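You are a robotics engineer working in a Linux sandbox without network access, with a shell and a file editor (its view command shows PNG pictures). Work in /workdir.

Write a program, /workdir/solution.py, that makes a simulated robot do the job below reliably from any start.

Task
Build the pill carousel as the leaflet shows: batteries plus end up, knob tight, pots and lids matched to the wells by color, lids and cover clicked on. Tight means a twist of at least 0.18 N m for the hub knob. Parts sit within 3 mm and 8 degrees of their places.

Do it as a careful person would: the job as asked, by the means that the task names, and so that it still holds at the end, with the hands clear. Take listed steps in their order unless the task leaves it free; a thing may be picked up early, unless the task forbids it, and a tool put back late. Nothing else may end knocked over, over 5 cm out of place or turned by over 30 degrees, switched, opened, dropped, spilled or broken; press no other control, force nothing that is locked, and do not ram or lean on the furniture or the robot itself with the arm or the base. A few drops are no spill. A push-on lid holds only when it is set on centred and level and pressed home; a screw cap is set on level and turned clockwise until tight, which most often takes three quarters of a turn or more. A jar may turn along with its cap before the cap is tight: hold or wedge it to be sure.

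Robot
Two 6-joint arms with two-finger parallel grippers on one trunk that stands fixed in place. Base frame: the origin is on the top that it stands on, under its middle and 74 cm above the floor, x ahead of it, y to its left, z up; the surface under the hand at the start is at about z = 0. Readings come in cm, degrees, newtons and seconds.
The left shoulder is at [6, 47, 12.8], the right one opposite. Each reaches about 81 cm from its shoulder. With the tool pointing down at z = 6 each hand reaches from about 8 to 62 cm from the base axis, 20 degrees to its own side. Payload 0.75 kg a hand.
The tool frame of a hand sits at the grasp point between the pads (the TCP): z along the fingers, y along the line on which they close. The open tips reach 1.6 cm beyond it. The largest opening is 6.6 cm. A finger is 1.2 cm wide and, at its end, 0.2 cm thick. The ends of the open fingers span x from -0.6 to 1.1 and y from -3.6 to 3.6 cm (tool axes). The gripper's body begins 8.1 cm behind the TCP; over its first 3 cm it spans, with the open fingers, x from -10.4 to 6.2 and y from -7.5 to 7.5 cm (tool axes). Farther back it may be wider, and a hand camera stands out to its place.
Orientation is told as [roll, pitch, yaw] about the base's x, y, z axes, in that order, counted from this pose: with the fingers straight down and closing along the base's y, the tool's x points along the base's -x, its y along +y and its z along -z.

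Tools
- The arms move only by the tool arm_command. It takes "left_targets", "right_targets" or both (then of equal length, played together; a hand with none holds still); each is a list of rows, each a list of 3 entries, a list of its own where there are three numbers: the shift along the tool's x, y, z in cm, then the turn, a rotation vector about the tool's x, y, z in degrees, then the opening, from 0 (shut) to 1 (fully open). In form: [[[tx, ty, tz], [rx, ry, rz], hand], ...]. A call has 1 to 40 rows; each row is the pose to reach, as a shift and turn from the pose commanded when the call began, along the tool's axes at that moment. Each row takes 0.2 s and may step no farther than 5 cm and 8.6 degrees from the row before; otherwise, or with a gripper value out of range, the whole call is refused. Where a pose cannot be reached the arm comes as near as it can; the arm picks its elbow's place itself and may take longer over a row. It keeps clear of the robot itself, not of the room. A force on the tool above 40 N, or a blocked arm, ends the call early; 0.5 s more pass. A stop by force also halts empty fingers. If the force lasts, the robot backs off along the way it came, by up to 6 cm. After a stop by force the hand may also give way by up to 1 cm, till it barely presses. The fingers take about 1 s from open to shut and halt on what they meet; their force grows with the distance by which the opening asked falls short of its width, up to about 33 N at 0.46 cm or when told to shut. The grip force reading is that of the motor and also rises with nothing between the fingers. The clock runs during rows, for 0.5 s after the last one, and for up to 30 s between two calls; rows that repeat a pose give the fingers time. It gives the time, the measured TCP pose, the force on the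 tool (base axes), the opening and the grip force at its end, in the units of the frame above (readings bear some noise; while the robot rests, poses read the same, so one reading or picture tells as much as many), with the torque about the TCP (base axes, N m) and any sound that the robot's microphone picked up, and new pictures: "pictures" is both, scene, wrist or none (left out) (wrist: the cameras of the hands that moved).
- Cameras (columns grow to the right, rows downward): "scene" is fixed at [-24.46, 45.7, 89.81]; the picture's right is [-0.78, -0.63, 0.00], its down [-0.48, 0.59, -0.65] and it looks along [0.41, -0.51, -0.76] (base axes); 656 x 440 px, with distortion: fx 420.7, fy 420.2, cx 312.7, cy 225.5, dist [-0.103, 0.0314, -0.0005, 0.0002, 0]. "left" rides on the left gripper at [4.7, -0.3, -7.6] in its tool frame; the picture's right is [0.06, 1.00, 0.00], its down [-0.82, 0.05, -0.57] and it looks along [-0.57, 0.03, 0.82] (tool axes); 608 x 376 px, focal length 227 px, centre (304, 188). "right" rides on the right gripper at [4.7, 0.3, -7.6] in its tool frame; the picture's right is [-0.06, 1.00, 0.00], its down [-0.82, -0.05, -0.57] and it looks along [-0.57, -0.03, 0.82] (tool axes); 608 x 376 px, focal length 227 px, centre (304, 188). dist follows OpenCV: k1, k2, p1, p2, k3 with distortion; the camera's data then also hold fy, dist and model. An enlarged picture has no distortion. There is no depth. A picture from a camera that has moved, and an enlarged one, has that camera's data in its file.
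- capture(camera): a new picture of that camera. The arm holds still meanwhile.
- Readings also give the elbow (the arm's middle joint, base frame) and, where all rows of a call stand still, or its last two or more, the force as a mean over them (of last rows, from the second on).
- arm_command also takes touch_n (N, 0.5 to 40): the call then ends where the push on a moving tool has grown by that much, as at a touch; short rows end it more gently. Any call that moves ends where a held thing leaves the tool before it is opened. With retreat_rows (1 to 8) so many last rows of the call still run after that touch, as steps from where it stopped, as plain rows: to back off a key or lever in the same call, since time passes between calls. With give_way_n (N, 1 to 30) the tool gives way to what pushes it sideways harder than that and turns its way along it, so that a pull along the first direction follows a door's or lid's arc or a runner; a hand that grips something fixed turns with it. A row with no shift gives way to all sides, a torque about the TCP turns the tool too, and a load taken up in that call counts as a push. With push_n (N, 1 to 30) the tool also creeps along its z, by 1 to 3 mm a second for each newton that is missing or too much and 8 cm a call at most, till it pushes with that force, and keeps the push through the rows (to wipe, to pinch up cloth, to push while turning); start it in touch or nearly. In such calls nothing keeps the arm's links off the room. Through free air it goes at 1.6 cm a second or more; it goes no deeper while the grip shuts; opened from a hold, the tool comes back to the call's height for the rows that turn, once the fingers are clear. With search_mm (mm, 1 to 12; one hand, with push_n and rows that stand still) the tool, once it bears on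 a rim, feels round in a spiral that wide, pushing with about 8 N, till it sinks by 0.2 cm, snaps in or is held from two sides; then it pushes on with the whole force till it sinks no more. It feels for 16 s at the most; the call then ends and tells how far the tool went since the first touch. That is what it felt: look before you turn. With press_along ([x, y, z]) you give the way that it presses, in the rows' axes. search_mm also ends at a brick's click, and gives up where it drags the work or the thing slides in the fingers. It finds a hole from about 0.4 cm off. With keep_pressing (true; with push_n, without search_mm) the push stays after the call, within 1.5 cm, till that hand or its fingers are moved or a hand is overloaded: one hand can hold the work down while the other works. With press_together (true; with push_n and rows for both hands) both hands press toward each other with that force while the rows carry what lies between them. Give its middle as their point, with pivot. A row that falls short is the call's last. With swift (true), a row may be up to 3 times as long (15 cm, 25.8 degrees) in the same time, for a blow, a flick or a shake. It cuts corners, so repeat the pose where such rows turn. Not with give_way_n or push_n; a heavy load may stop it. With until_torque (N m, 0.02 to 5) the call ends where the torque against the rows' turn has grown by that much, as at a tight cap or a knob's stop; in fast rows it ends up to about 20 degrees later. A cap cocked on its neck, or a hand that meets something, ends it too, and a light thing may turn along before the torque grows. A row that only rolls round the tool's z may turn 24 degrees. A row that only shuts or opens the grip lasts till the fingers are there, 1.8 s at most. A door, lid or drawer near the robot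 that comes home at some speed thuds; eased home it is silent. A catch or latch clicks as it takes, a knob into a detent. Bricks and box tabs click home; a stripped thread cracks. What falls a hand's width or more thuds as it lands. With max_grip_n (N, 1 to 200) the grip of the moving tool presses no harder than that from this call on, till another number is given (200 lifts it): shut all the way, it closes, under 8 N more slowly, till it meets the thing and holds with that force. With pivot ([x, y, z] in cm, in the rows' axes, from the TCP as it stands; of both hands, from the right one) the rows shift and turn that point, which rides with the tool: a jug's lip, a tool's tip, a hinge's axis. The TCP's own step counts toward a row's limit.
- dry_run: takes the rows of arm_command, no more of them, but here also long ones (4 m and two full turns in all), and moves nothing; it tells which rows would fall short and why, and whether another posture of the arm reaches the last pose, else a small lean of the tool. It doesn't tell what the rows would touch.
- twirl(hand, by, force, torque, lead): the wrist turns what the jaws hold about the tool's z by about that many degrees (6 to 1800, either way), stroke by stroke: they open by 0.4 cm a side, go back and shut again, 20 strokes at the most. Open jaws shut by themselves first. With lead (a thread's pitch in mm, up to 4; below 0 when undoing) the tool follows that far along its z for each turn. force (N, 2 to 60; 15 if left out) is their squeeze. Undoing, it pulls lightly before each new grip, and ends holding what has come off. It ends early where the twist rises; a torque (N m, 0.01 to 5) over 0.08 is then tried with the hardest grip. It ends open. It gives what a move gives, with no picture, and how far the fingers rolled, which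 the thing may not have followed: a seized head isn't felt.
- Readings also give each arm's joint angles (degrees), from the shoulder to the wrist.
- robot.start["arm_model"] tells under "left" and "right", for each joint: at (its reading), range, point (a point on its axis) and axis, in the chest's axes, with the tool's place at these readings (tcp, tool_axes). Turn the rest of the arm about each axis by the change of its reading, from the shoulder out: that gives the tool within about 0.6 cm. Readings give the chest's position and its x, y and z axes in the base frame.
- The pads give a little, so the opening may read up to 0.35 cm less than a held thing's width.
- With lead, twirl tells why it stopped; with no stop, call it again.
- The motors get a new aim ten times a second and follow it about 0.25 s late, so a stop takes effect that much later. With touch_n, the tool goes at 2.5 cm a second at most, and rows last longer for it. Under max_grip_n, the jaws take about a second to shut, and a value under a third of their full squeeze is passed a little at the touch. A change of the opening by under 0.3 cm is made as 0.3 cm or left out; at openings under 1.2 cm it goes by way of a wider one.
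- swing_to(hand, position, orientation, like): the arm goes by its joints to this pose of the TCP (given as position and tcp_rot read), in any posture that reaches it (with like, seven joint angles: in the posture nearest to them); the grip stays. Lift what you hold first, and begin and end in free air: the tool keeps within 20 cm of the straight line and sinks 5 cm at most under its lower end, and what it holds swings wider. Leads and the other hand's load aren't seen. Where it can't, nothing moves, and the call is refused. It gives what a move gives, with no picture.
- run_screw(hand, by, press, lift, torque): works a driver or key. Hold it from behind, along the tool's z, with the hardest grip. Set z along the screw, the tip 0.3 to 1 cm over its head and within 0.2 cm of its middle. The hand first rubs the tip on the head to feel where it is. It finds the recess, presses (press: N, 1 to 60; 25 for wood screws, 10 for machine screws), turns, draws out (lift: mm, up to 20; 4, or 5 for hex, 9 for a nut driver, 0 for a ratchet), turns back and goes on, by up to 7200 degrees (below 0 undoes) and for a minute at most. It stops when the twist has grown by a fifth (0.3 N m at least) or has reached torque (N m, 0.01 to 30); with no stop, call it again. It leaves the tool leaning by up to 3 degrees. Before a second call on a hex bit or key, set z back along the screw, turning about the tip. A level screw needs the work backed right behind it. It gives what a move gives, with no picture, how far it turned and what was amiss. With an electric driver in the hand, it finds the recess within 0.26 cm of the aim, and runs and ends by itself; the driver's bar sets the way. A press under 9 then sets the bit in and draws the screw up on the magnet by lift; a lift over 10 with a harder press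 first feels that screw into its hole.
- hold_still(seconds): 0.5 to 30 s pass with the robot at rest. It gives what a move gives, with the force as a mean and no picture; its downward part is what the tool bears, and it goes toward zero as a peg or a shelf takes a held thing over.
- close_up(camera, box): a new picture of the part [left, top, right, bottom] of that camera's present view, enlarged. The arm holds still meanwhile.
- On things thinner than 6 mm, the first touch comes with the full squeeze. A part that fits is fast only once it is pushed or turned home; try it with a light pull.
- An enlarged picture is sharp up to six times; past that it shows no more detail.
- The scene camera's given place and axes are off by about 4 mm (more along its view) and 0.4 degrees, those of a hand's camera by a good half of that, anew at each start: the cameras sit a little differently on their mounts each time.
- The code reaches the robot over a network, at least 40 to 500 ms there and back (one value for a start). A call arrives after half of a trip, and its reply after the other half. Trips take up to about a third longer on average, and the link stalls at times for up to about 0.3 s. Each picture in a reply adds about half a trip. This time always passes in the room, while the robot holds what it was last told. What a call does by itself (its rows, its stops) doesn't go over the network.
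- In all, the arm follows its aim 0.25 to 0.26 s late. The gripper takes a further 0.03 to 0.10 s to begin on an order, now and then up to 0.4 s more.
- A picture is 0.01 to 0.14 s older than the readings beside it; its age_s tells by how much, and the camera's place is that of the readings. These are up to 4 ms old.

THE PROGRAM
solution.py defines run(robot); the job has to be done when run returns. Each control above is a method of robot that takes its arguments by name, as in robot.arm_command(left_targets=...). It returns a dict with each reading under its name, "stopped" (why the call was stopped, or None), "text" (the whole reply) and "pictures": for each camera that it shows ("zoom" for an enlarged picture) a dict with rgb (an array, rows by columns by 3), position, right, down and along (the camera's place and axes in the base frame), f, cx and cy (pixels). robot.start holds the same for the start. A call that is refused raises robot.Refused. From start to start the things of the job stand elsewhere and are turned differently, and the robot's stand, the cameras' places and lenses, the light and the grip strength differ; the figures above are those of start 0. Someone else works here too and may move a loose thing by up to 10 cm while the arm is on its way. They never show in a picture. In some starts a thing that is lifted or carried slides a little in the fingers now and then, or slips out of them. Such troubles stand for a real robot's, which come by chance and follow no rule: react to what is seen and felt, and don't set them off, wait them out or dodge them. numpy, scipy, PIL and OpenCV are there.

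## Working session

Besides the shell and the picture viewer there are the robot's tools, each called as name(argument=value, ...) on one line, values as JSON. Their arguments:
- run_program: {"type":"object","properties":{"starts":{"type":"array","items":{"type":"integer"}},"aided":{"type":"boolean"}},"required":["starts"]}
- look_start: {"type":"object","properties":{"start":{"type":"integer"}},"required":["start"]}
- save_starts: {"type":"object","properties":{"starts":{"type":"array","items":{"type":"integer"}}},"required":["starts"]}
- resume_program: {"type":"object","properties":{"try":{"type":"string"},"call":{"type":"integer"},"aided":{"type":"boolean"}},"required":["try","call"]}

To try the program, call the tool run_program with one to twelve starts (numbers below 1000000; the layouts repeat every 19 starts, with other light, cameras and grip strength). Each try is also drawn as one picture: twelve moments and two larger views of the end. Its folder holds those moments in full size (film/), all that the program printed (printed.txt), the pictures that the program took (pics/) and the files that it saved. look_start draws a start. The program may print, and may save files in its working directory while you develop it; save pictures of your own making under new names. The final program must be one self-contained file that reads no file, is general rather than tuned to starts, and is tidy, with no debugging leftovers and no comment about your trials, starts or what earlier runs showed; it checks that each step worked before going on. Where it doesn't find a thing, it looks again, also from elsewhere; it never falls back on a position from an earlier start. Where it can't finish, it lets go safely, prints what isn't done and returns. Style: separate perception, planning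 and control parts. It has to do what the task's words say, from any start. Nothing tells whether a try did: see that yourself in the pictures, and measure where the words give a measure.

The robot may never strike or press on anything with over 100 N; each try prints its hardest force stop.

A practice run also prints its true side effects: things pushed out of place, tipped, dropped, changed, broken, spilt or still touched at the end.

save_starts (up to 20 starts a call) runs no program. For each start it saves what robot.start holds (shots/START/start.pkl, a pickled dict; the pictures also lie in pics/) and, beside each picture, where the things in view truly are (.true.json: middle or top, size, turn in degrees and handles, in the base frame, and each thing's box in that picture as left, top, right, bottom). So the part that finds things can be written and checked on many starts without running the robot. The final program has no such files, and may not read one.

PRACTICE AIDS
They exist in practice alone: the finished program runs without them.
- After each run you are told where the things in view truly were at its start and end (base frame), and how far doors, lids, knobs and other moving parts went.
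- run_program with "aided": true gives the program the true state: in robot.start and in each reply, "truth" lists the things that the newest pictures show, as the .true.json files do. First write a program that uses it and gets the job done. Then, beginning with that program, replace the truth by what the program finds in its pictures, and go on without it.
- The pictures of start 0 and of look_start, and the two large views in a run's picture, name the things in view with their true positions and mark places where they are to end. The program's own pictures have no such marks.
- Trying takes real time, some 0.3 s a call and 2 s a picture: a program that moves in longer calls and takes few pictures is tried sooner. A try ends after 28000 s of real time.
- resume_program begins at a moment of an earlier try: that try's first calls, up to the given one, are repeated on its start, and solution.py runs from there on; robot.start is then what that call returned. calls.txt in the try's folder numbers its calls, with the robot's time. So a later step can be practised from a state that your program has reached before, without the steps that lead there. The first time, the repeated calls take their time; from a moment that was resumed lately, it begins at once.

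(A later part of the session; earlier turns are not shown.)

```bash
cd /workdir && ls && wc -l src/*.py && cat src/i_job.py
```

```text
bak
exp
pics
runs
shots
solution.py
src
start0
tools
view
   209 src/a_geometry.py
   121 src/b_robot.py
   133 src/c_parts.py
   283 src/d_fit.py
   102 src/e_belief.py
   263 src/f_sight.py
   322 src/g_plan.py
   212 src/h_control.py
   593 src/i_job.py
  2238 total


# ======================================================================================
# The job: getting about and finding things.
# ======================================================================================

VIEWPOINTS = ((48, -60, 0), (44, -10, 10), (32, -10, 10), (26, 10, 0), (14, 40, -10), (14, 0, 0), (14, -80, 0),
              (21, -80, 0), (32, -30, 0))
WIDE = [104, 0, 504, 247]


class Trouble(Exception):
    """A step that can't be done."""


def ball(kind, frame, margin):
    return carry(frame, [0, 0, kind.height / 2]), math.hypot(kind.radius, kind.height / 2) + margin


class Scout:
    """Moves the hands about and keeps the world up to date."""

    def __init__(self, robot):
        self.link, self.world = Link(robot), World()
        self.eyes, self.planner = Eyes(self.link, self.world), Planner(self.world)
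        self.arms = {hand: Arm(self.link, self.world.belief, hand) for hand in SIDES}
        self.parked, self.given_up = set(), set()

    def go(self, hand, goal):
        """Bring a hand to a pose, with the other one out of its way."""
        for other in set(SIDES) - self.parked - {hand}:
            self.park(other)
        self.parked.discard(hand)
        self.drive(hand, goal)

    def drive(self, hand, goal):
        arm, world, goal = self.arms[hand], self.world, within_reach(hand, goal)
        if world.is_holding(hand):
            load = carry(world.held_pose(), outline(world.hold.part.kind))
            arm.travel(self.planner.route(hand, arm.tool, goal, arm.gap, load), 3.2)
        else:
            arm.travel(self.planner.route(hand, arm.tool, goal, max(arm.gap, arm.opening)), 4.2)

    def park(self, hand):
        self.drive(hand, around(hand, 27, -12, 20))
        self.parked.add(hand)

    def view_from(self, hand, tool):
        """A picture from this pose, or from as near it as the hand gets."""
        with contextlib.suppress(Mishap):
            self.go(hand, tool)
        if self.arms[hand].opening < WIDEST and not self.world.is_holding(hand):
            self.arms[hand].set_fingers(WIDEST)
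        return self.eyes.take(hand, WIDE)

    def look(self, hand, *balls):
        """An enlarged picture of these (middle, radius) pairs."""
        points = [middle + radius * way for middle, radius in balls for way in np.r_[np.eye(3), -np.eye(3)]]
        return self.eyes.aim_at(hand, np.array(points), self.arms[hand].tool)

    def find_axis(self, hand):
        """Look at a large part with the hand rolled either way; that tells how far the camera is from its axis."""
        world, foot = self.world, pose(None, shoulder(hand))
        part = min((world.base, world.wheel), key=lambda part: distance(world.pose_of(part), foot))
        frame = world.pose_of(part)
        above = around(hand, min(distance(frame, foot), 46), SIDES[hand] * bearing(hand, frame), 16)
        self.eyes.calibrate(part, [self.view_from(hand, spun(above, twist)) for twist in (90, 0, -90)])
        note('MOUNT', hand, world.belief.state(hand)[12:], np.sqrt(np.diag(world.belief.spread))[world.belief.slots[hand]][12:])  #dev

    def survey(self):
        world, eyes = self.world, self.eyes
        far_side = np.array(list(itertools.product((42, 70), (-35, 45), (0, 26))), float)
        scenes, views = [], {}
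        for hand, arm in self.arms.items():
            self.drive(hand, pose(arm.tool[:3, :3], [*arm.tool[:2, 3], max(arm.tool[2, 3], 24)]))
        for hand in SIDES:
            scenes.append(eyes.aim_at('scene', far_side))
            views[hand] = [self.view_from(hand, around(hand, radius, angle, 25, lean))
                           for radius, angle, lean in VIEWPOINTS]
        left, right = views['left'], views['right']
        eyes.find(LEAFLET, scenes)
        in_turn = [view for pair in zip(left, right) for view in pair]
        for part, order in ((world.base, in_turn), (world.wheel, left[::-1] + right)):
            eyes.find(part.kind, order)
            self.require(part)
            eyes.calibrate(part, left + right + scenes)
        eyes.find(LEAFLET, left[:4] + right[:4])
        for hand in reversed(SIDES):
            self.find_axis(hand)
        for kind in (POT, LID):
            eyes.find(kind, right[::-1] + left)
        for kind in (COVER, KNOB, BATTERY, BUSHING):
            eyes.find(kind, left[::-1] + right)
        note('LOST', [str(part) for part in world.lost()])  #dev

    def search(self, part, patience=None):
        """Look for a lost part, beginning where it was last or where its like are; tells whether it was found."""
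        world = self.world
        known = [other for other in world.parts if other.attitude is not None and other.kind is not LEAFLET]
        hints = [part] if part in known else [other for other in known if other.kind is part.kind] or known
        middle = np.mean([world.pose_of(other)[:2, 3] for other in hints], axis=0) if hints else np.array([30.0, 0.0])
        note('SEARCH', part, middle)  #dev
        for hand, tool in itertools.islice(self.planner.viewpoints(middle), patience):
            view = self.view_from(hand, tool)
            for attitude in part.kind.attitudes:
                self.eyes.find(part.kind, [view], attitude)
                if part.state != 'lost':
                    return True
        return False

    def require(self, part):
        """Find a lost part; if it doesn't show nearby, it may have been taken for one of its like."""
        if part.state == 'lost' and not self.search(part, 6):
            for other in self.world.parts:
                if other.kind is part.kind and other.state == 'loose':
                    other.state = 'lost'
            if not self.search(part):
                raise Trouble(f'the {part} is nowhere to be seen')

    def find_lost(self, needed):
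        """Look everywhere for the lost parts that are needed now, and briefly for those that might be in the way."""
        for part in self.world.lost():
            if part in needed:
                self.require(part)
            elif part.state == 'lost' and part not in self.given_up | {self.world.leaflet} and not self.search(part, 9):
                self.given_up.add(part)


# ======================================================================================
# The job: taking parts and putting them in their places.
# ======================================================================================

POT_ORDER = ('green', 'yellow', 'orange', 'red', 'pink', 'purple', 'blue')
LARGE = (COVER, WHEEL)
CLICK_FORCES = (17, 22, 27, 31)
LIGHT_GRIP, FIRM_GRIP = 20, 200
THREAD_PITCH = 0.125
TWIST_WANTED, TWIST_ENOUGH = 0.47, 0.40


class Builder(Scout):
    """`move` is the move under way; `setbacks` counts the mishaps with its part, `mishaps` those in this grip."""

    def __init__(self, robot):
        super().__init__(robot)
        self.move, self.setbacks, self.mishaps = None, 0, 0

    @property
    def arm(self):
        return self.arms[self.move.hand]

    @property
    def load(self):
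        return self.world.hold.part

    @property
    def load_pose(self):
        return self.arm.tool @ self.world.held_pose()

    @property
    def foot(self):
        """The middle of the held part's underside, in the tool's axes."""
        return self.world.held_pose()[:3, 3]

    def steps(self):
        """The parts and their seats in the leaflet's order."""
        world, base, wheel = self.world, self.world.base, self.world.wheel
        for battery, hole in zip(world.batteries, CELL_HOLES):
            yield battery, Seat(base, standing(*hole, 2.4), 2.0, HOLDER_TOP - 2.4, 0.05, (base,))
        yield world.cover, Seat(base, standing(13.72, 0, 3.2), 4.3, HOLDER_TOP - 3.2, 0.07, (base, *world.batteries))
        yield world.bushing, Seat(base, standing(0, 0, DECK), 4.8, PIN_TOP - DECK, 0.07, (base, world.cover))
        yield wheel, Seat(base, standing(0, 0, 2.4), 4.6, 3.6, 0.06, (base, world.bushing))
        yield world.knob, Seat(base, standing(0, 0, 6.05), 1.0, PIN_TOP - 6.05, 0.06, (wheel,))
        for colour in POT_ORDER:
            well = standing(*WELLS[colour], WELL_FLOOR)
            yield world.pots[colour], Seat(wheel, well, 1.6, WELL_RIM - WELL_FLOOR, 0.08, (wheel,))
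        for colour in POT_ORDER:
            pot = world.pots[colour]
            yield world.lids[colour], Seat(pot, standing(0, 0, 2.5), 1.3, 0.9, 0.06, (wheel, pot))

    # ---------------------------------------------------------------- taking

    def sight(self, part):
        """Make sure from above that a part and its neighbours are where they were."""
        world, eyes = self.world, self.eyes
        view = eyes.take(self.move.hand, WIDE)
        world.belief.loosen(part, [0.6, 0.6, 4])
        gone = [] if eyes.observe(view, part, 1.5) else [part]
        neighbours = [other for other in world.parts if other.state == 'loose' and other is not part]
        gone += eyes.missing(eyes.correct(view), neighbours)
        for other in gone:
            other.state = 'lost'
        if gone:
            raise Mishap(f'the {gone[0]} is not where it was')

    def close_on(self, part, force):
        """Shut the fingers on a part as planned, at the place where it shows now."""
        kind, world, arm, take = part.kind, self.world, self.arm, self.move.take
        planned = world.pose_of(part)
        arm.opening = min(kind.width + 2 * take.play, WIDEST)
        self.go(arm.hand, shifted(take.tool, (kind.bite + (9 if kind is WHEEL else 4.5)) * UP))
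        self.sight(part)
        frame = world.pose_of(part)
        if kind.period or is_lying(frame):
            grip = frame @ inverse(planned) @ take.tool
        else:
            grip = shifted(take.tool, frame[:3, 3] - planned[:3, 3])
        self.planner.failed.append(take.tool)
        if not arm.reaches(shifted(grip, -0.7 * UP)):
            raise Mishap(f'the {part} is out of reach that way')
        tips = np.array([0, 0, TIP])
        arm.slide(shifted(grip, (kind.bite + 2) * UP), shifted(grip, (kind.bite + 0.5) * UP), pace=1.0)
        arm.line_up(tips, carry(grip, tips) + (kind.bite + 0.5) * UP, 0.1 if kind is KNOB else take.play / 3.5, 3)
        arm.slide(grip)
        for _ in range(3):
            if not -0.35 < arm.tool[2, 3] - grip[2, 3] < 0.17:
                arm.dip(tips, carry(grip, tips)[2] - 0.05)
        arm.set_fingers(0, max_grip_n=force)
        note('   gripped', part, 'gap', arm.gap, arm.reading('finger_force'), 'off', arm.tool[:3, 3] - grip[:3, 3])  #dev

    def pick(self, part):
        kind = part.kind
        self.close_on(part, FIRM_GRIP)
        if not self.fits_fingers(kind):
            part.state = 'lost'
            raise Mishap(f'the fingers missed the {part}')
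        held = inverse(self.arm.tool) @ self.world.pose_of(part)
        held[1, 3] -= carry(held, [0, 0, kind.height - kind.bite / 2])[1]
        self.world.take_hold(self.move.hand, part, held)
        self.planner.failed.clear()
        self.mishaps = 0

    def fits_fingers(self, kind):
        return self.arm.opening == 0 and -0.55 < self.arm.gap - kind.width < 0.2

    def tool_for(self, goal, height=0.0):
        """The tool's pose that has the held part so far above its goal, turned as planned as far as the part allows."""
        kind, back = self.load.kind, inverse(self.world.held_pose())
        spare = wrap(tool_yaw(self.move.leave.tool) - tool_yaw(goal @ back))
        if kind is WHEEL or is_lying(goal):
            spare = 0
        elif kind.period:
            spare -= wrap(spare, kind.period)
        return shifted(spun(goal, spare), height * UP) @ back

    def check_load(self, goal):
        """Measure the held part in a picture that also shows its goal; returns the picture."""
        part, before = self.load, self.load_pose
        if not self.fits_fingers(part.kind):
            raise Mishap(f'the {part} has left the fingers')
        view = self.look(self.move.hand, ball(part.kind, before, 0.3), (goal[:3, 3], part.kind.radius + 2.5))
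        if not self.eyes.measure_hold(view, 0.07 + 0.02 * self.setbacks):
            raise Mishap(f'the {part} does not show between the fingers')
        after = self.load_pose
        if np.linalg.norm(after[:3, 3] - before[:3, 3]) > 0.5 or angle_between(after[:3, 2], before[:3, 2]) > 4:
            raise Mishap(f'the {part} has slid in the fingers')
        return view

    def check_seat(self, seat, view, shift):
        """Measure a seat that may have shifted by about so much; tells whether any of its marks showed."""
        self.world.belief.unsettle(seat.marks[-1], shift)
        return any([self.eyes.observe(view, mark, 0.5 + 3 * shift) for mark in seat.marks])

    # ---------------------------------------------------------------- leaving

    def let_go(self, goal, carrier=None):
        """Open the fingers on a part that rests at about this pose and lift them clear of it."""
        arm, part, kind = self.arm, self.load, self.load.kind
        if not self.is_on_pin():
            arm.relax()
        tool, frame = arm.tool, self.load_pose
        arm.set_fingers(min(kind.width + 2 * min(self.move.leave.play, 0.6), WIDEST))
        rest = spun(pose(goal[:3, :3], [*frame[:2, 3], goal[2, 3]]), yaw_of(frame) - yaw_of(goal))
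        self.world.belief.place(part, rest, 0.15, carrier)
        part.state, self.world.hold = 'loose', None
        top = shifted(tool, (kind.bite + (9 if kind is WHEEL else 3.5)) * UP)
        arm.slide(shifted(tool, (kind.bite + 0.5) * UP), within_reach(arm.hand, top), pace=0.8)

    def set_down(self):
        arm, spot = self.arm, self.move.stop
        self.go(arm.hand, self.tool_for(spot, 2.0))
        if self.mishaps < 5:
            self.check_load(spot)
        arm.slide(self.tool_for(spot, 0.8), self.tool_for(spot, -0.15), pace=0.4)
        if self.load_pose[2, 3] > spot[2, 3] + 0.5 and self.mishaps < 5:
            raise Mishap(f'something lies under the {self.load}')
        self.let_go(spot)

    def preview(self, seat):
        """Look at a seat with the hand as it will stand there, before a large part hides it."""
        view = self.view_from(self.move.hand, shifted(self.move.leave.tool, (seat.clear + 2) * UP))
        if not self.check_seat(seat, view, 0.25):
            self.find_again(seat)

    def approach(self, seat):
        """Carry the held part over its seat."""
        hand, goal = self.move.hand, self.world.seat_pose(seat)
        self.go(hand, self.tool_for(goal, seat.clear + 1.6))
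        view = self.check_load(goal)
        if self.load.kind in LARGE:
            self.check_seat(seat, view, 0.05)
        elif not self.check_seat(seat, view, 0.25) and not self.check_seat(seat, self.eyes.take(hand), 0.25):
            self.find_again(seat)

    def find_again(self, seat):
        """Look for a seat from higher up, else count the base as lost; either way the move must be planned anew."""
        base = self.world.base
        for hand, tool in itertools.islice(self.planner.viewpoints(self.world.pose_of(base)[:2, 3]), 3):
            view = self.view_from(hand, shifted(tool, 5 * UP))
            self.world.belief.loosen(base, [2, 2, 6])
            if self.eyes.observe(view, seat.marks[0], 4.0, VAGUE, (-8, 0, 8)):
                break
        else:
            base.state = 'lost'
        raise Mishap(f'the {seat.carrier} was not where it had been')

    def enter(self, seat):
        """Bring the held part into the mouth of its seat."""
        arm, world = self.arm, self.world
        for attempt, nudge in enumerate((0, 0.07, -0.07)):
            goal = world.seat_pose(seat)
            joints = world.belief.read_joints(arm.hand, self.tool_for(goal, seat.mouth))
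            joints = arm.dipped(joints, self.foot, goal[2, 3] + seat.mouth + 0.3)
            hover = world.belief.true_tool(arm.hand, tool_at(arm.hand, joints))
            arm.slide(*([] if attempt else [shifted(hover, (seat.clear + 0.5 - seat.mouth) * UP)]), hover)
            self.check_seat(seat, self.check_load(goal), 0.07)
            mouth = world.seat_pose(seat)[:3, 3] + seat.mouth * UP + nudge * hover[:3, 0] * [1, 1, 0]
            if not 0.12 < self.load_pose[2, 3] - mouth[2] < 0.6:
                arm.dip(self.foot, mouth[2] + 0.3)
            if arm.line_up(self.foot, mouth, seat.tolerance) < 3 * seat.tolerance and self.sinks(mouth[2]):
                return
            arm.dip(self.foot, mouth[2] + 0.5)
        raise Mishap(f'the {self.load} does not go in')

    def sinks(self, level):
        """Lower the held part; tells whether it gets below this level. The knob can't before it is turned."""
        for depth in (0.55, 0.9):
            self.arm.dip(self.foot, level - depth)
            note('   ENTRY', self.load, depth, self.load_pose[2, 3] - level, self.load_pose[:3, 3], 'F', self.arm.reading('contact_force'), 'stretch', stretch(self.arm.hand, self.arm.tool), self.link.sounds)  #dev
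            if self.load.kind is KNOB or self.load_pose[2, 3] < level - 0.55 * depth:
                return True
        return False

    def click(self, part):
        """Press ever harder with the shut fingers on the middle of a part that has been set on, until it snaps."""
        arm, spot = self.arm, carry(self.world.pose_of(part), [0, 0, part.kind.height + 0.25])
        tip, axes = lowest_tip(arm.tool), arm.tool[:3, :3]
        arm.set_fingers(0)
        arm.slide(pose(axes, spot - axes @ tip + 1.6 * UP), pose(axes, spot - axes @ tip + 0.7 * UP))
        arm.line_up(tip, spot, 0.15, 3)
        arm.dip(tip, spot[2] - 0.15)
        for force in CLICK_FORCES:
            if not self.link.heard_click():
                arm.press(tip, force)
        arm.relax()
        arm.slide(within_reach(arm.hand, shifted(arm.tool, 3 * UP)))
        if not self.link.heard_click():
            raise Mishap(f'the {part} does not click on')

    def is_on_pin(self):
        """Whether the hand is at the knob, and the knob so low on its pin that the thread may have caught."""
        return (self.load.kind is KNOB and distance(self.load_pose, self.world.pose_of(self.world.base)) < 1.5
                and self.load_pose[2, 3] < PIN_TOP + 0.1)

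    def tighten(self, seat):
        """Screw the knob down stroke by stroke with a light grip, then nip it up with a firm one."""
        arm, side, level = self.arm, SIDES[self.move.hand], self.load_pose[2, 3]
        arm.press(self.foot, 2)
        for _ in range(12):
            begin = arm.joints[5]
            try:
                arm.roll(side * begin + 150, 18, until_torque=0.1, max_grip_n=LIGHT_GRIP)
                note('   stroke', 'z', self.load_pose[:3, 3], arm.reading('ft_torque'), arm.gap)  #dev
                arm.relax()
            except Mishap:
                if self.nip_up():
                    return
            level = max(level - THREAD_PITCH * abs(arm.joints[5] - begin) / 360, self.world.seat_pose(seat)[2, 3])
            arm.set_fingers(KNOB.width + 1.2)
            arm.roll(side * arm.joints[5] - 155, 23.5)
            self.check_seat(seat, self.eyes.take(arm.hand, WIDE), 0.3)
            arm.slide(pose(pointing(tool_yaw(arm.tool)), [*self.world.seat_pose(seat)[:2, 3], level + self.foot[2]]))
            arm.set_fingers(0, max_grip_n=LIGHT_GRIP)
            if not self.fits_fingers(KNOB):
                raise Mishap('the knob has come off its pin')
        raise Trouble('the knob does not get tight')

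    def nip_up(self):
        """Turn on in small steps; tells whether the twist, with the wrist's own friction in it, has got high enough."""
        arm, last, best = self.arm, 0.0, 0.0
        arm.roll(1.0, 1.0, max_grip_n=FIRM_GRIP)
        for _ in range(20):
            if best < TWIST_WANTED and abs(arm.joints[5]) < 169 and self.fits_fingers(KNOB):
                arm.roll(2.0, 2.0)
                twist = arm.reading('ft_torque')[2]
                last, best = twist, max(best, (twist + last) / 2)
                note('   nip', arm.reading('ft_torque'), arm.joints[5] - joints_for(arm.hand, arm.aim)[5], arm.gap, self.link.sounds)  #dev
        return best > TWIST_ENOUGH

    def insert(self, seat):
        part, world, arm = self.load, self.world, self.arm
        self.link.sounds = ''
        if not self.is_on_pin():
            self.approach(seat)
            self.enter(seat)
        goal = world.seat_pose(seat)
        if part.kind is KNOB:
            checkpoint(self, 'knob down')  #dev
            self.tighten(seat)
        elif part.kind is not LID:
            arm.slide(self.tool_for(goal, 0.15 if part.kind is COVER else -0.2), pace=0.45)
            if self.load_pose[2, 3] > goal[2, 3] + (0.9 if part.kind is COVER else 0.5):
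                raise Mishap(f'the {part} does not go home')
        note('   HOME', part, self.load_pose[:3, 3] - goal[:3, 3])  #dev
        self.let_go(goal, seat.carrier)
        if part.kind is not KNOB:
            self.confirm(part, seat)
        self.finish(part)

    def finish(self, part):
        if part.kind in (COVER, LID) and not self.link.heard_click():
            self.click(part)
        part.state = 'fitted'

    def confirm(self, part, seat):
        """See that a part sits in its seat, if need be from several sides."""
        world, hand = self.world, self.move.hand
        for swing in (0, 40, -80):
            if swing:
                self.go(hand, spun(shifted(self.arm.tool, 1.5 * UP), swing))
            view = self.look(hand, ball(part.kind, world.seat_pose(seat), 3))
            self.check_seat(seat, view, 0.1)
            frame = self.eyes.measure_seated(view, part)
            note('   FITTED', part, None if frame is None else (inverse(world.seat_pose(seat)) @ frame)[:3, 3], None if frame is None else yaw_of(inverse(world.seat_pose(seat)) @ frame))  #dev
            if frame is not None and is_home(part.kind, inverse(world.seat_pose(seat)) @ frame):
                return
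        if frame is None:
            part.state = 'lost'
        else:
            world.belief.place(part, frame, 0.3)
        raise Mishap(f'the {part} does not sit in its place')

    # ---------------------------------------------------------------- the whole

    def back_off(self):
        """See whether the part is still held, and rise a little; the knob is not pulled off its pin."""
        arm = self.arm
        if self.world.hold and self.is_on_pin():
            self.let_go(standing(*self.load_pose[:3, 3]), self.world.wheel)
        if self.world.hold:
            arm.set_fingers(0, max_grip_n=FIRM_GRIP)
            if not self.fits_fingers(self.load.kind):
                self.world.belief.place(self.load, standing(*self.load_pose[:2, 3], 0, yaw_of(self.load_pose)))
                self.load.state, self.world.hold = 'lost', None
        if arm.opening == 0 and not self.world.hold:
            arm.set_fingers(max(arm.gap + 1.2, 3.0))
        arm.slide(within_reach(arm.hand, shifted(arm.tool, 3 * UP)))

    def recover(self, part, seat):
        """Get clear after a mishap; a part that has left the fingers over its seat may be in it, or have dragged it."""
        world, was_held = self.world, part.state == 'held'
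        self.back_off()
        if was_held and part.state != 'held' and distance(world.pose_of(part), world.seat_pose(seat)) < 2.5:
            world.belief.place(part, shifted(world.seat_pose(seat), 0.3 * (part.kind is KNOB) * UP), 0.15, seat.carrier)
            part.state = 'loose'
            self.arm.set_fingers(WIDEST)
            self.check_seat(seat, self.eyes.take(self.move.hand, WIDE), 1.0)
            if part.kind is not KNOB:
                self.confirm(part, seat)
                self.finish(part)

    def advance(self, part, seat):
        """Make the next move that brings a part toward its seat."""
        world = self.world
        self.find_lost([part, *seat.carrier.stack])
        if part.state == 'held':
            regrip = self.mishaps > 2
            self.move = self.planner.onward(self.move.hand, part, world.held_pose(), world.seat_pose(seat), regrip)
        else:
            self.move = self.planner.move(part, world.seat_pose(seat))
        if self.move.cost == math.inf:
            raise Trouble(f'no hand gets the {part} to its place')
        note('MOVE', part, self.move.hand, 'cost', self.move.cost, 'lean', lean_of(self.move.leave.tool), 'twist', self.move.take.tool is not None and twist_of(self.move.hand, self.move.take.tool), twist_of(self.move.hand, self.move.leave.tool), 'play', self.move.take.play, self.move.leave.play, 'stop', None if self.move.stop is None else self.move.stop[:2, 3])  #dev
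        if part.state != 'held':
            if part.kind in LARGE and self.move.stop is None:
                self.preview(seat)
            self.pick(part)
        if self.move.stop is None:
            self.insert(seat)
        else:
            self.set_down()

    def install(self, part, seat):
        upset, self.setbacks = False, 0
        for _ in range(24):
            try:
                if upset and self.move:
                    self.recover(part, seat)
                else:
                    self.advance(part, seat)
                upset = False
            except Mishap as mishap:
                note('MISHAP', mishap, self.link.sounds)  #dev
                print(f'Setback with the {part}: {mishap}.')
                upset, self.setbacks, self.mishaps = True, self.setbacks + 1, self.mishaps + 1
            if part.state == 'fitted':
                return
        raise Trouble(f'the {part} could not be fitted')

    def inspect(self):
        """Look the carousel over; returns those of its outer parts that don't show in their places."""
        world = self.world
        unseen = [world.base, world.cover, world.wheel, world.knob, *world.lids.values()]
        world.belief.loosen(world.base, [0.3, 0.3, 2])
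        world.belief.loosen(world.wheel, [0.05, 0.05, 4])
        for hand, tool in itertools.islice(self.planner.viewpoints(world.pose_of(world.wheel)[:2, 3]), 3):
            view = self.view_from(hand, shifted(tool, 5 * UP))
            unseen = [part for part in unseen
                      if not self.eyes.observe(view, part, 1.0, yaws=(-6, 0, 6) if part.kind is WHEEL else (0,))]
            note('INSPECT', [str(part) for part in unseen], world.belief.state(world.wheel))  #dev
            if not unseen:
                break
        return unseen

    def turn_wheel(self, angle):
        """Lead the wheel round by one of its lids; the pot's play in the well takes up a degree."""
        self.move, lid = self.planner.handle(self.world.lids.values())
        hub = self.world.pose_of(self.world.wheel)
        with contextlib.suppress(Mishap):
            self.close_on(lid, LIGHT_GRIP)
            swing = hub @ standing(0, 0, 0, angle + math.copysign(1, angle)) @ inverse(hub)
            self.arm.slide(swing @ self.arm.tool, pace=0.2)
        self.back_off()

    def true_up(self):
        """The wheel spins freely, so the work may have turned it."""
        world = self.world
        for tries_left in (3, 2, 1, 0):
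            unseen = self.inspect()
            stray = yaw_of(inverse(world.pose_of(world.base)) @ world.pose_of(world.wheel))
            if abs(stray) < 3 or not tries_left:
                break
            self.turn_wheel(-stray)
        if abs(stray) > 6:
            raise Trouble('the wheel does not turn back to its place')
        if unseen:
            raise Trouble(f'the {unseen[0]} does not show in its place')

    def build(self):
        if not self.world.lost(BASE): self.survey = lambda: None  #dev
        self.survey()
        for part, seat in self.steps():
            if part.state != 'fitted':
                checkpoint(self, str(part))  #dev
                self.install(part, seat)
        checkpoint(self, 'all in')  #dev
        self.true_up()

    def put_away(self):
        """Leave the held part on the free table, or else on whatever is under it."""
        self.back_off()
        if self.world.hold:
            self.mishaps = math.inf
            self.move = self.planner.onward(self.move.hand, self.load, self.world.held_pose(), None, True)
            if self.move.cost < math.inf:
                self.set_down()
            else:
                self.arm.lower_until_touch()
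                self.arm.set_fingers(WIDEST)
                self.load.state, self.world.hold = 'lost', None

    def withdraw(self):
        """Let go of whatever is held and take both hands away."""
        for _ in range(5):
            with contextlib.suppress(Mishap):
                if self.world.hold:
                    self.put_away()
                for hand in sorted(set(SIDES) - self.parked):
                    self.park(hand)
                return


def run(robot):
    job = Builder(robot)
    restore(job)  #dev
    try:
        job.build()
        print('The carousel is built.')
    except Exception as trouble:
        note(_traceback.format_exc())  #dev
        left = [str(part) for part, _ in job.steps() if part.state != 'fitted']
        print(f'Stopped: {trouble}. Not fitted: {", ".join(left) or "nothing"}.')
    job.withdraw()
```

```bash
cd /workdir && cat src/h_control.py && cat src/b_robot.py
```

```text
# ======================================================================================
# Control: moving an arm with soft, sticky joints to where it is truly wanted.
# ======================================================================================

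STIFFNESS = np.radians([43, 265, 227, 37, 37, 22])
SHOULDER_JOINT, WRIST_JOINTS = 1, [3, 4]


class Mishap(Exception):
    """Something went otherwise than planned; the step can be tried again."""


class Link:
    """The line to the robot; it keeps the latest readings and the sounds heard."""

    def __init__(self, robot):
        self.robot, self.readings, self.sounds = robot, robot.start, ''

    def call(self, name, **arguments):
        try:
            reply = getattr(self.robot, name)(**arguments)
        except self.robot.Refused as refusal:
            raise Mishap(f'refused: {refusal}') from refusal
        if 'left_position' in reply:
            self.readings = reply
        self.sounds += ''.join(re.findall(r'heard:.*', reply['text']))
        return reply

    def heard_click(self):
        return bool(re.search('snap|click', self.sounds))


class Arm:
    """`aim` is the commanded pose, `read` the one that the motors tell and `tool` the true one.

    A joint rests anywhere in a band about its aim plus its sag. To turn it, the aim leads by the band's half
    width; to keep it still, the aim goes to the band's middle. Rows only tell changes of the aim, so their
    small errors add up: `drift` counts the calls since the aim was last set outright.
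    """

    def __init__(self, link, belief, hand):
        self.link, self.belief, self.hand = link, belief, hand
        self.aim, self.drift, self.opening, self.bias = self.read, math.inf, WIDEST, np.zeros(6)

    def reading(self, name):
        return self.link.readings[f'{self.hand}_{name}']

    @property
    def read(self):
        return pose(Rotation.from_euler('xyz', self.reading('tcp_rot'), degrees=True).as_matrix() @ TOOL_DOWN,
                    self.reading('position'))

    @property
    def joints(self):
        return joints_for(self.hand, self.read)

    @property
    def tool(self):
        return self.belief.true_tool(self.hand, self.read)

    @property
    def gap(self):
        return self.reading('finger_gap')

    def still(self, joints):
        """The aim at which the joints rest at these angles."""
        return joints - 0.46 * gravity_load(self.hand, joints) - self.bias

    def band(self, joints):
        return 0.22 + 0.245 * np.abs(gravity_load(self.hand, joints))

    def take_charge(self):
        """In free air, tell the arm outright to be where it is, so that its aim is known."""
        aim = tool_at(self.hand, self.still(self.joints))
        self.link.call('swing_to', hand=self.hand, position=aim[:3, 3].tolist(), like=self.reading('joint angles'),
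                       orientation=Rotation.from_matrix(aim[:3, :3] @ TOOL_DOWN).as_euler('xyz', degrees=True).tolist())
        self.aim, self.drift = aim, 0

    def targets(self, rows):
        opening = min(self.opening / WIDEST, 1.0)
        return {f'{self.hand}_targets': [[shift.tolist(), vector.tolist(), opening] for shift, vector in rows]}

    def reaches(self, tool):
        """Whether the robot would let the hand go straight to this pose."""
        move = inverse(self.aim) @ tool_at(self.hand, self.still(self.belief.read_joints(self.hand, tool)))
        reply = self.link.call('dry_run', **self.targets([(move[:3, 3], turn_vector(move[:3, :3]))]))
        return 'fall short' not in reply['text']

    def send(self, rows, end, **options):
        """One call with these shifts and turns, which leave the aim at the pose `end`."""
        reply = self.link.call('arm_command', **self.targets(rows), **options)
        if reply['stopped'] or 'out of reach' in reply['text']:
            self.aim, self.drift = tool_at(self.hand, self.still(self.joints)), math.inf
            raise Mishap(reply['stopped'] or f'the {self.hand} arm fell short')
        self.aim, self.drift = end, self.drift + 1

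    def play(self, aims, **options):
        """Send aims that are given as joint angles."""
        poses = []
        for joints in aims:
            poses += steps_between(poses[-1] if poses else self.aim, tool_at(self.hand, joints), 4.8, 8.4)
        while poses:
            rows = [(move[:3, 3], turn_vector(move[:3, :3])) for move in inverse(self.aim) @ np.array(poses[:40])]
            rows = list(itertools.takewhile(lambda row: np.linalg.norm(row[1]) < 165, rows))
            self.send(rows, poses[len(rows) - 1], **options)
            poses = poses[len(rows):]

    def lead(self, path, **options):
        """Bring the joints through these angles and keep them at the last ones."""
        path = np.array([self.joints, *path])
        ahead, behind = (np.clip(np.arange(1, len(path)) + k, 0, len(path) - 1) for k in (1, -3))
        ways = np.clip((path[ahead] - path[behind]) / 0.15, -1, 1)
        aims = [self.still(joints) + way * self.band(joints) for joints, way in zip(path[1:], ways)]
        self.play([*aims, aims[-1], aims[-1], self.still(path[-1])], **options)
        return self.joints - path[-1]

    def follow(self, tools, **options):
        return self.lead([self.belief.read_joints(self.hand, tool) for tool in tools], **options)

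    def slide(self, *goals, pace=0.6):
        """Go straight from pose to pose."""
        self.follow([tool for a, b in zip([self.tool, *goals], goals) for tool in steps_between(a, b, pace)])
        note('   slide off', self.tool[:3, 3] - goals[-1][:3, 3], 'F', self.reading('contact_force'))  #dev

    def travel(self, path, pace):
        """Follow a path through free air at up to `pace` cm a row, starting and ending gently."""
        lengths = [max(np.linalg.norm(b[:3, 3] - a[:3, 3]), pace * angle_apart(a, b) / 7.5, 1e-6)
                   for a, b in zip(path, path[1:])]
        marks, tools, gone = np.r_[0, np.cumsum(lengths)], [], 0.0
        while gone < marks[-1]:
            gone = min(marks[-1], gone + min(pace, 0.8 + 0.5 * gone, 0.5 + 0.35 * (marks[-1] - gone)))
            k = min(np.searchsorted(marks, gone, side='right'), len(path) - 1)
            tools.append(between(path[k - 1], path[k], (gone - marks[k - 1]) / lengths[k - 1]))
        miss = self.follow(tools)
        note('   travel', self.hand, 'miss', miss, 'bias', self.bias)  #dev
        if self.drift < math.inf:
            self.bias += 0.15 * np.clip(miss, -0.5, 0.5) * [0, 1, 1, 0, 1, 0]
        if self.drift > 10:
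            with contextlib.suppress(Mishap):
                self.take_charge()

    def point_at(self, joints, point):
        """Where a point of the tool truly is when the motors tell these angles."""
        return carry(tool_at(self.hand, joints + self.belief.joint_error(self.hand, joints)), point)

    def dipped(self, joints, point, z):
        """The angles after the shoulder alone has brought a point of the tool to this height."""
        joints = joints.copy()
        for _ in range(2):
            now = self.point_at(joints, point)
            joints[SHOULDER_JOINT] += math.degrees((now[2] - z) / np.linalg.norm((now - shoulder(self.hand))[:2]))
        return joints

    def dip(self, point, z):
        """Raise or lower a point of the tool by the shoulder alone, which hardly lets it stray sideways."""
        start, goal = self.joints, self.dipped(self.joints, point, z)
        lead = np.sign(goal - start) * self.band(goal)
        aims = np.tile(joints_for(self.hand, self.aim), (7, 1))
        moving = [self.still(start + share * (goal - start)) + lead for share in (0, 0.35, 0.7, 1, 1, 1)]
        aims[:, SHOULDER_JOINT] = np.array([*moving, self.still(goal)])[:, SHOULDER_JOINT]
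        self.play(aims)
        note('   dip', 'moved', self.joints - goal)  #dev

    def line_up(self, point, target, tolerance, tries=6):
        """Turn the wrist until a dip would bring a point of the tool to the target; tells how far off it stays."""
        for attempt in range(tries + 1):
            joints = self.joints
            there = self.dipped(joints, point, target[2])
            miss = (self.point_at(there, point) - target)[:2]
            note('   line up', attempt, miss)  #dev
            if np.linalg.norm(miss) < tolerance * (1 + 0.12 * attempt) or attempt == tries:
                return float(np.linalg.norm(miss))
            reach = np.array([self.point_at(self.dipped(there + step, point, target[2]), point)
                              - self.point_at(there, point) for step in np.eye(6)[WRIST_JOINTS]])[:, :2].T
            change = np.zeros(6)
            change[WRIST_JOINTS] = -np.linalg.solve(reach, miss)
            change[WRIST_JOINTS] *= np.abs(change[WRIST_JOINTS]) * np.linalg.norm(reach, axis=0) > 0.5 * tolerance
            self.shake(joints + change, np.sign(change))

    def shake(self, joints, ways):
        """Rock the chosen joints about these angles, ever less, so that they stick in the band's middle."""
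        middle = np.where(ways, self.still(joints), joints_for(self.hand, self.aim))
        self.play([middle + ways * swing for swing in (0.9, -0.9, 0.8, -0.7, 0.6, -0.5, 0.4, -0.3, 0)])

    def press(self, point, force):
        """Bear straight down on what a point of the tool rests on."""
        joints = self.joints
        sink = np.array([self.point_at(joints - step / 2, point)[2] - self.point_at(joints + step / 2, point)[2]
                         for step in np.eye(6)])
        bend = force * np.degrees(sink) / 100 / STIFFNESS
        start = joints_for(self.hand, self.aim)
        goal = self.still(joints) + bend + np.clip(bend / 0.3, -1, 1) * self.band(joints)
        self.play([start + share * (goal - start) for share in (0.35, 0.7, 1, 1)])
        note('   press', force, 'z', self.point_at(self.joints, point), 'F', self.reading('contact_force'), self.link.sounds)  #dev

    def lower_until_touch(self):
        with contextlib.suppress(Mishap):
            self.follow(steps_between(self.tool, shifted(self.tool, (TIP - self.tool[2, 3]) * UP), 0.5), touch_n=12)

    def relax(self):
        self.play([self.still(self.joints)] * 2)

    def set_fingers(self, opening, **options):
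        self.opening = opening
        self.send([np.zeros((2, 3))], self.aim, **options)

    def roll(self, angle, pace, **options):
        """Turn the hand about its own axis, clockwise as seen from behind it."""
        vectors = np.outer(np.linspace(0, angle, math.ceil(abs(angle) / pace) + 1)[1:], UP)
        self.send([(np.zeros(3), vector) for vector in vectors], self.aim @ pose(turn(vectors[-1])), **options)


# ======================================================================================
# The robot's build.
# ======================================================================================

SIDES = {'left': 1, 'right': -1}
UPPER_ARM, FOREARM, HAND = np.array([6.0, 0.0, 30.0]), 30.0, 19.97
LEAST_JOINTS, MOST_JOINTS = np.array([[-167, -96, 10, -100, 10, -167], [167, 62, 163, 100, 118, 167]])
WIDEST, TIP = 6.6, 1.7
MOUNTS = {'left': pose(turn([-28.07, -26.45, 83.65]), [4.70, -0.28, -7.555]),
          'right': pose(turn([-26.88, -28.53, 90.22]), [4.70, 0.28, -7.555])}


def shoulder(hand):
    return np.array([6.0, 47.0 * SIDES[hand], 12.8])


def spin(axis, angle):
    c, s = math.cos(math.radians(angle)), math.sin(math.radians(angle))
    i, j = (axis + 1) % 3, (axis + 2) % 3
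    matrix = np.eye(3)
    matrix[i, i], matrix[i, j], matrix[j, i], matrix[j, j] = c, -s, s, c
    return matrix


def arm_links(hand, joints):
    """The elbow, the wrist and the tool's pose at these six joint angles."""
    side = SIDES[hand]
    axes = spin(2, -side * joints[0]) @ spin(1, joints[1])
    elbow = shoulder(hand) + axes @ UPPER_ARM
    axes = axes @ spin(1, joints[2] - 90)
    wrist = elbow + FOREARM * axes[:, 0]
    axes = axes @ spin(0, -side * joints[3]) @ spin(1, joints[4]) @ spin(0, -side * joints[5])
    return elbow, wrist, pose(axes @ spin(1, 90), wrist + HAND * axes[:, 0])


def tool_at(hand, joints):
    return arm_links(hand, joints)[2]


def stretch(hand, tool):
    """How far the wrist is from the shoulder."""
    return float(np.linalg.norm(tool[:3, 3] - HAND * tool[:3, 2] - shoulder(hand)))


def joints_for(hand, tool):
    """The joint angles, elbow up, that bring the tool to this pose or as near as the arm's length allows."""
    side, upper = SIDES[hand], np.linalg.norm(UPPER_ARM)
    wrist = tool[:3, 3] - HAND * tool[:3, 2] - shoulder(hand)
    out, span = math.hypot(wrist[0], wrist[1]), np.linalg.norm(wrist)
    bend = math.acos(np.clip((upper ** 2 + span ** 2 - FOREARM ** 2) / (2 * upper * span), -1, 1))
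    rise = math.atan2(out, wrist[2]) - bend
    drop = math.degrees(math.atan2(upper * math.cos(rise) - wrist[2], out - upper * math.sin(rise)))
    lift = math.degrees(rise - math.atan2(UPPER_ARM[0], UPPER_ARM[2]))
    m = (spin(2, heading(wrist)) @ spin(1, drop)).T @ tool[:3, :3] @ spin(1, -90)
    roll, pitch, twist = np.degrees([math.atan2(m[1, 0], -m[2, 0]), math.acos(np.clip(m[0, 0], -1, 1)),
                                     math.atan2(m[0, 1], m[0, 2])])
    return np.array([-side * heading(wrist), lift, drop + 90 - lift, -side * roll, pitch, -side * twist])


def gravity_load(hand, joints):
    """Roughly, the share of the arm's weight that twists each joint."""
    elbow, wrist, tool = arm_links(hand, joints)
    out = np.array([math.cos(math.radians(joints[0])), -SIDES[hand] * math.sin(math.radians(joints[0])), 0])
    upper, fore, grip = (elbow - shoulder(hand)) @ out, (wrist - elbow) @ out, (tool[:3, 3] - wrist) @ out
    return np.array([0, 2.1 * upper + 1.2 * fore + 0.4 * grip, 1.2 * fore + 0.4 * grip, 0, 0.4 * grip, 0]) / 30


def pointing(yaw, lean=0.0):
    """The tool's axes with the fingers leaning away from the camera's side."""
    return spin(2, yaw) @ spin(1, -lean) @ TOOL_DOWN


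def lowest_tip(tool):
    """The point of the shut fingers, in the tool's axes, that touches a level top first."""
    return np.array([0.3 - 0.55 * np.clip(tool[2, 0] / 0.09, -1, 1), 0, TIP - 0.05])


def fingers_shape(gap):
    """The two fingers and their slides, a little generous, in the tool's axes."""
    wedge = np.array([[0.9, 0, 1.95], [-0.2, 0, 1.95], [0.9, 0.3, 1.95], [-0.2, 0.3, 1.95], [1.9, 0.3, -3],
                      [1.9, 2.6, -3], [-3.7, 0.7, -5.1], [-3.7, 2.6, -5.1], [0, 0.7, -6], [1.9, 2.6, -6]])
    slide = np.array([[x, y, z] for x, z in [(1.8, -2.9), (2.9, -3.6), (3.4, -5), (3, -6.2), (-3.7, -6.2), (-3.7, -5.1)]
                      for y in (0.7, 4.4)])
    shape = Shape()
    for side, corners in itertools.product((-1, 1), (wedge, slide)):
        shape.solid_hull((corners + [0, gap / 2, 0]) * [1, side, 1])
    return shape


def hand_points(gap):
    """Points on the hand's surface in the tool's axes, and how much room each one needs."""
    points = []
    for back in (0, 0.4, 0.8, 1.3, 1.9, 2.6, 3.4, 4.4):
        for x in np.linspace(-0.4 - 0.5 * back, 0.9 + 0.2 * back, 5):
            points += [(x, gap / 2 + y, TIP - back) for y in (0, 0.22 + 0.45 * back)]
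    points += [(x, gap / 2 + y, z) for x, z in ((-3.7, -5.1), (-1, -3.6), (1.8, -2.9), (3.2, -4), (3.2, -7), (-3.7, -7))
               for y in (0.5, 1.8, 3.1)]
    points += [(x, -y, z) for x, y, z in points]
    rail = itertools.product((-2.6, 0, 2.6), np.linspace(-7.5, 7.5, 9), (-7.7, -10.2))
    camera = itertools.product((4.5, 6.3), (-1.2, 1.2), (-7.2, -9.5))
    bracket = [(x, y, z) for x, z in ((-4.5, -8.7), (-7, -11), (-9, -10.2), (-10.8, -9.6), (-12.2, -12), (-8.5, -14.2))
               for y in (-2.6, 0, 2.6)]
    wrist = [(*(4.5 * spin(2, angle)[:2, 0]), z) for angle in range(0, 360, 45) for z in (-13.5, -18, -22)]
    points += [*rail, *camera, *bracket, *wrist]
    points = np.array(points)
    return points, np.clip(0.1 + 0.07 * (TIP - points[:, 2]), 0.1, 0.9)


def fixtures_shape():
    """The robot's mast and the feet of its arms."""
    shape = Shape().solid_tube(0, 5.4, 0, 4.5).solid_tube(0, 3.8, 0, 11).solid_tube(0, 5.3, 0, 60, (-4, 0))
    for hand in SIDES:
        shape.solid_tube(0, 10.2, 0, 1.2, shoulder(hand)[:2]).solid_tube(0, 6.8, 0, 16, shoulder(hand)[:2])
    return shape


FIXTURES = fixtures_shape()
KEEP_OUT = (Shape().solid_tube(0, 11.05, 0, 8.55, shoulder('left')[:2])
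            .solid_tube(0, 11.05, 0, 8.55, shoulder('right')[:2]))
```

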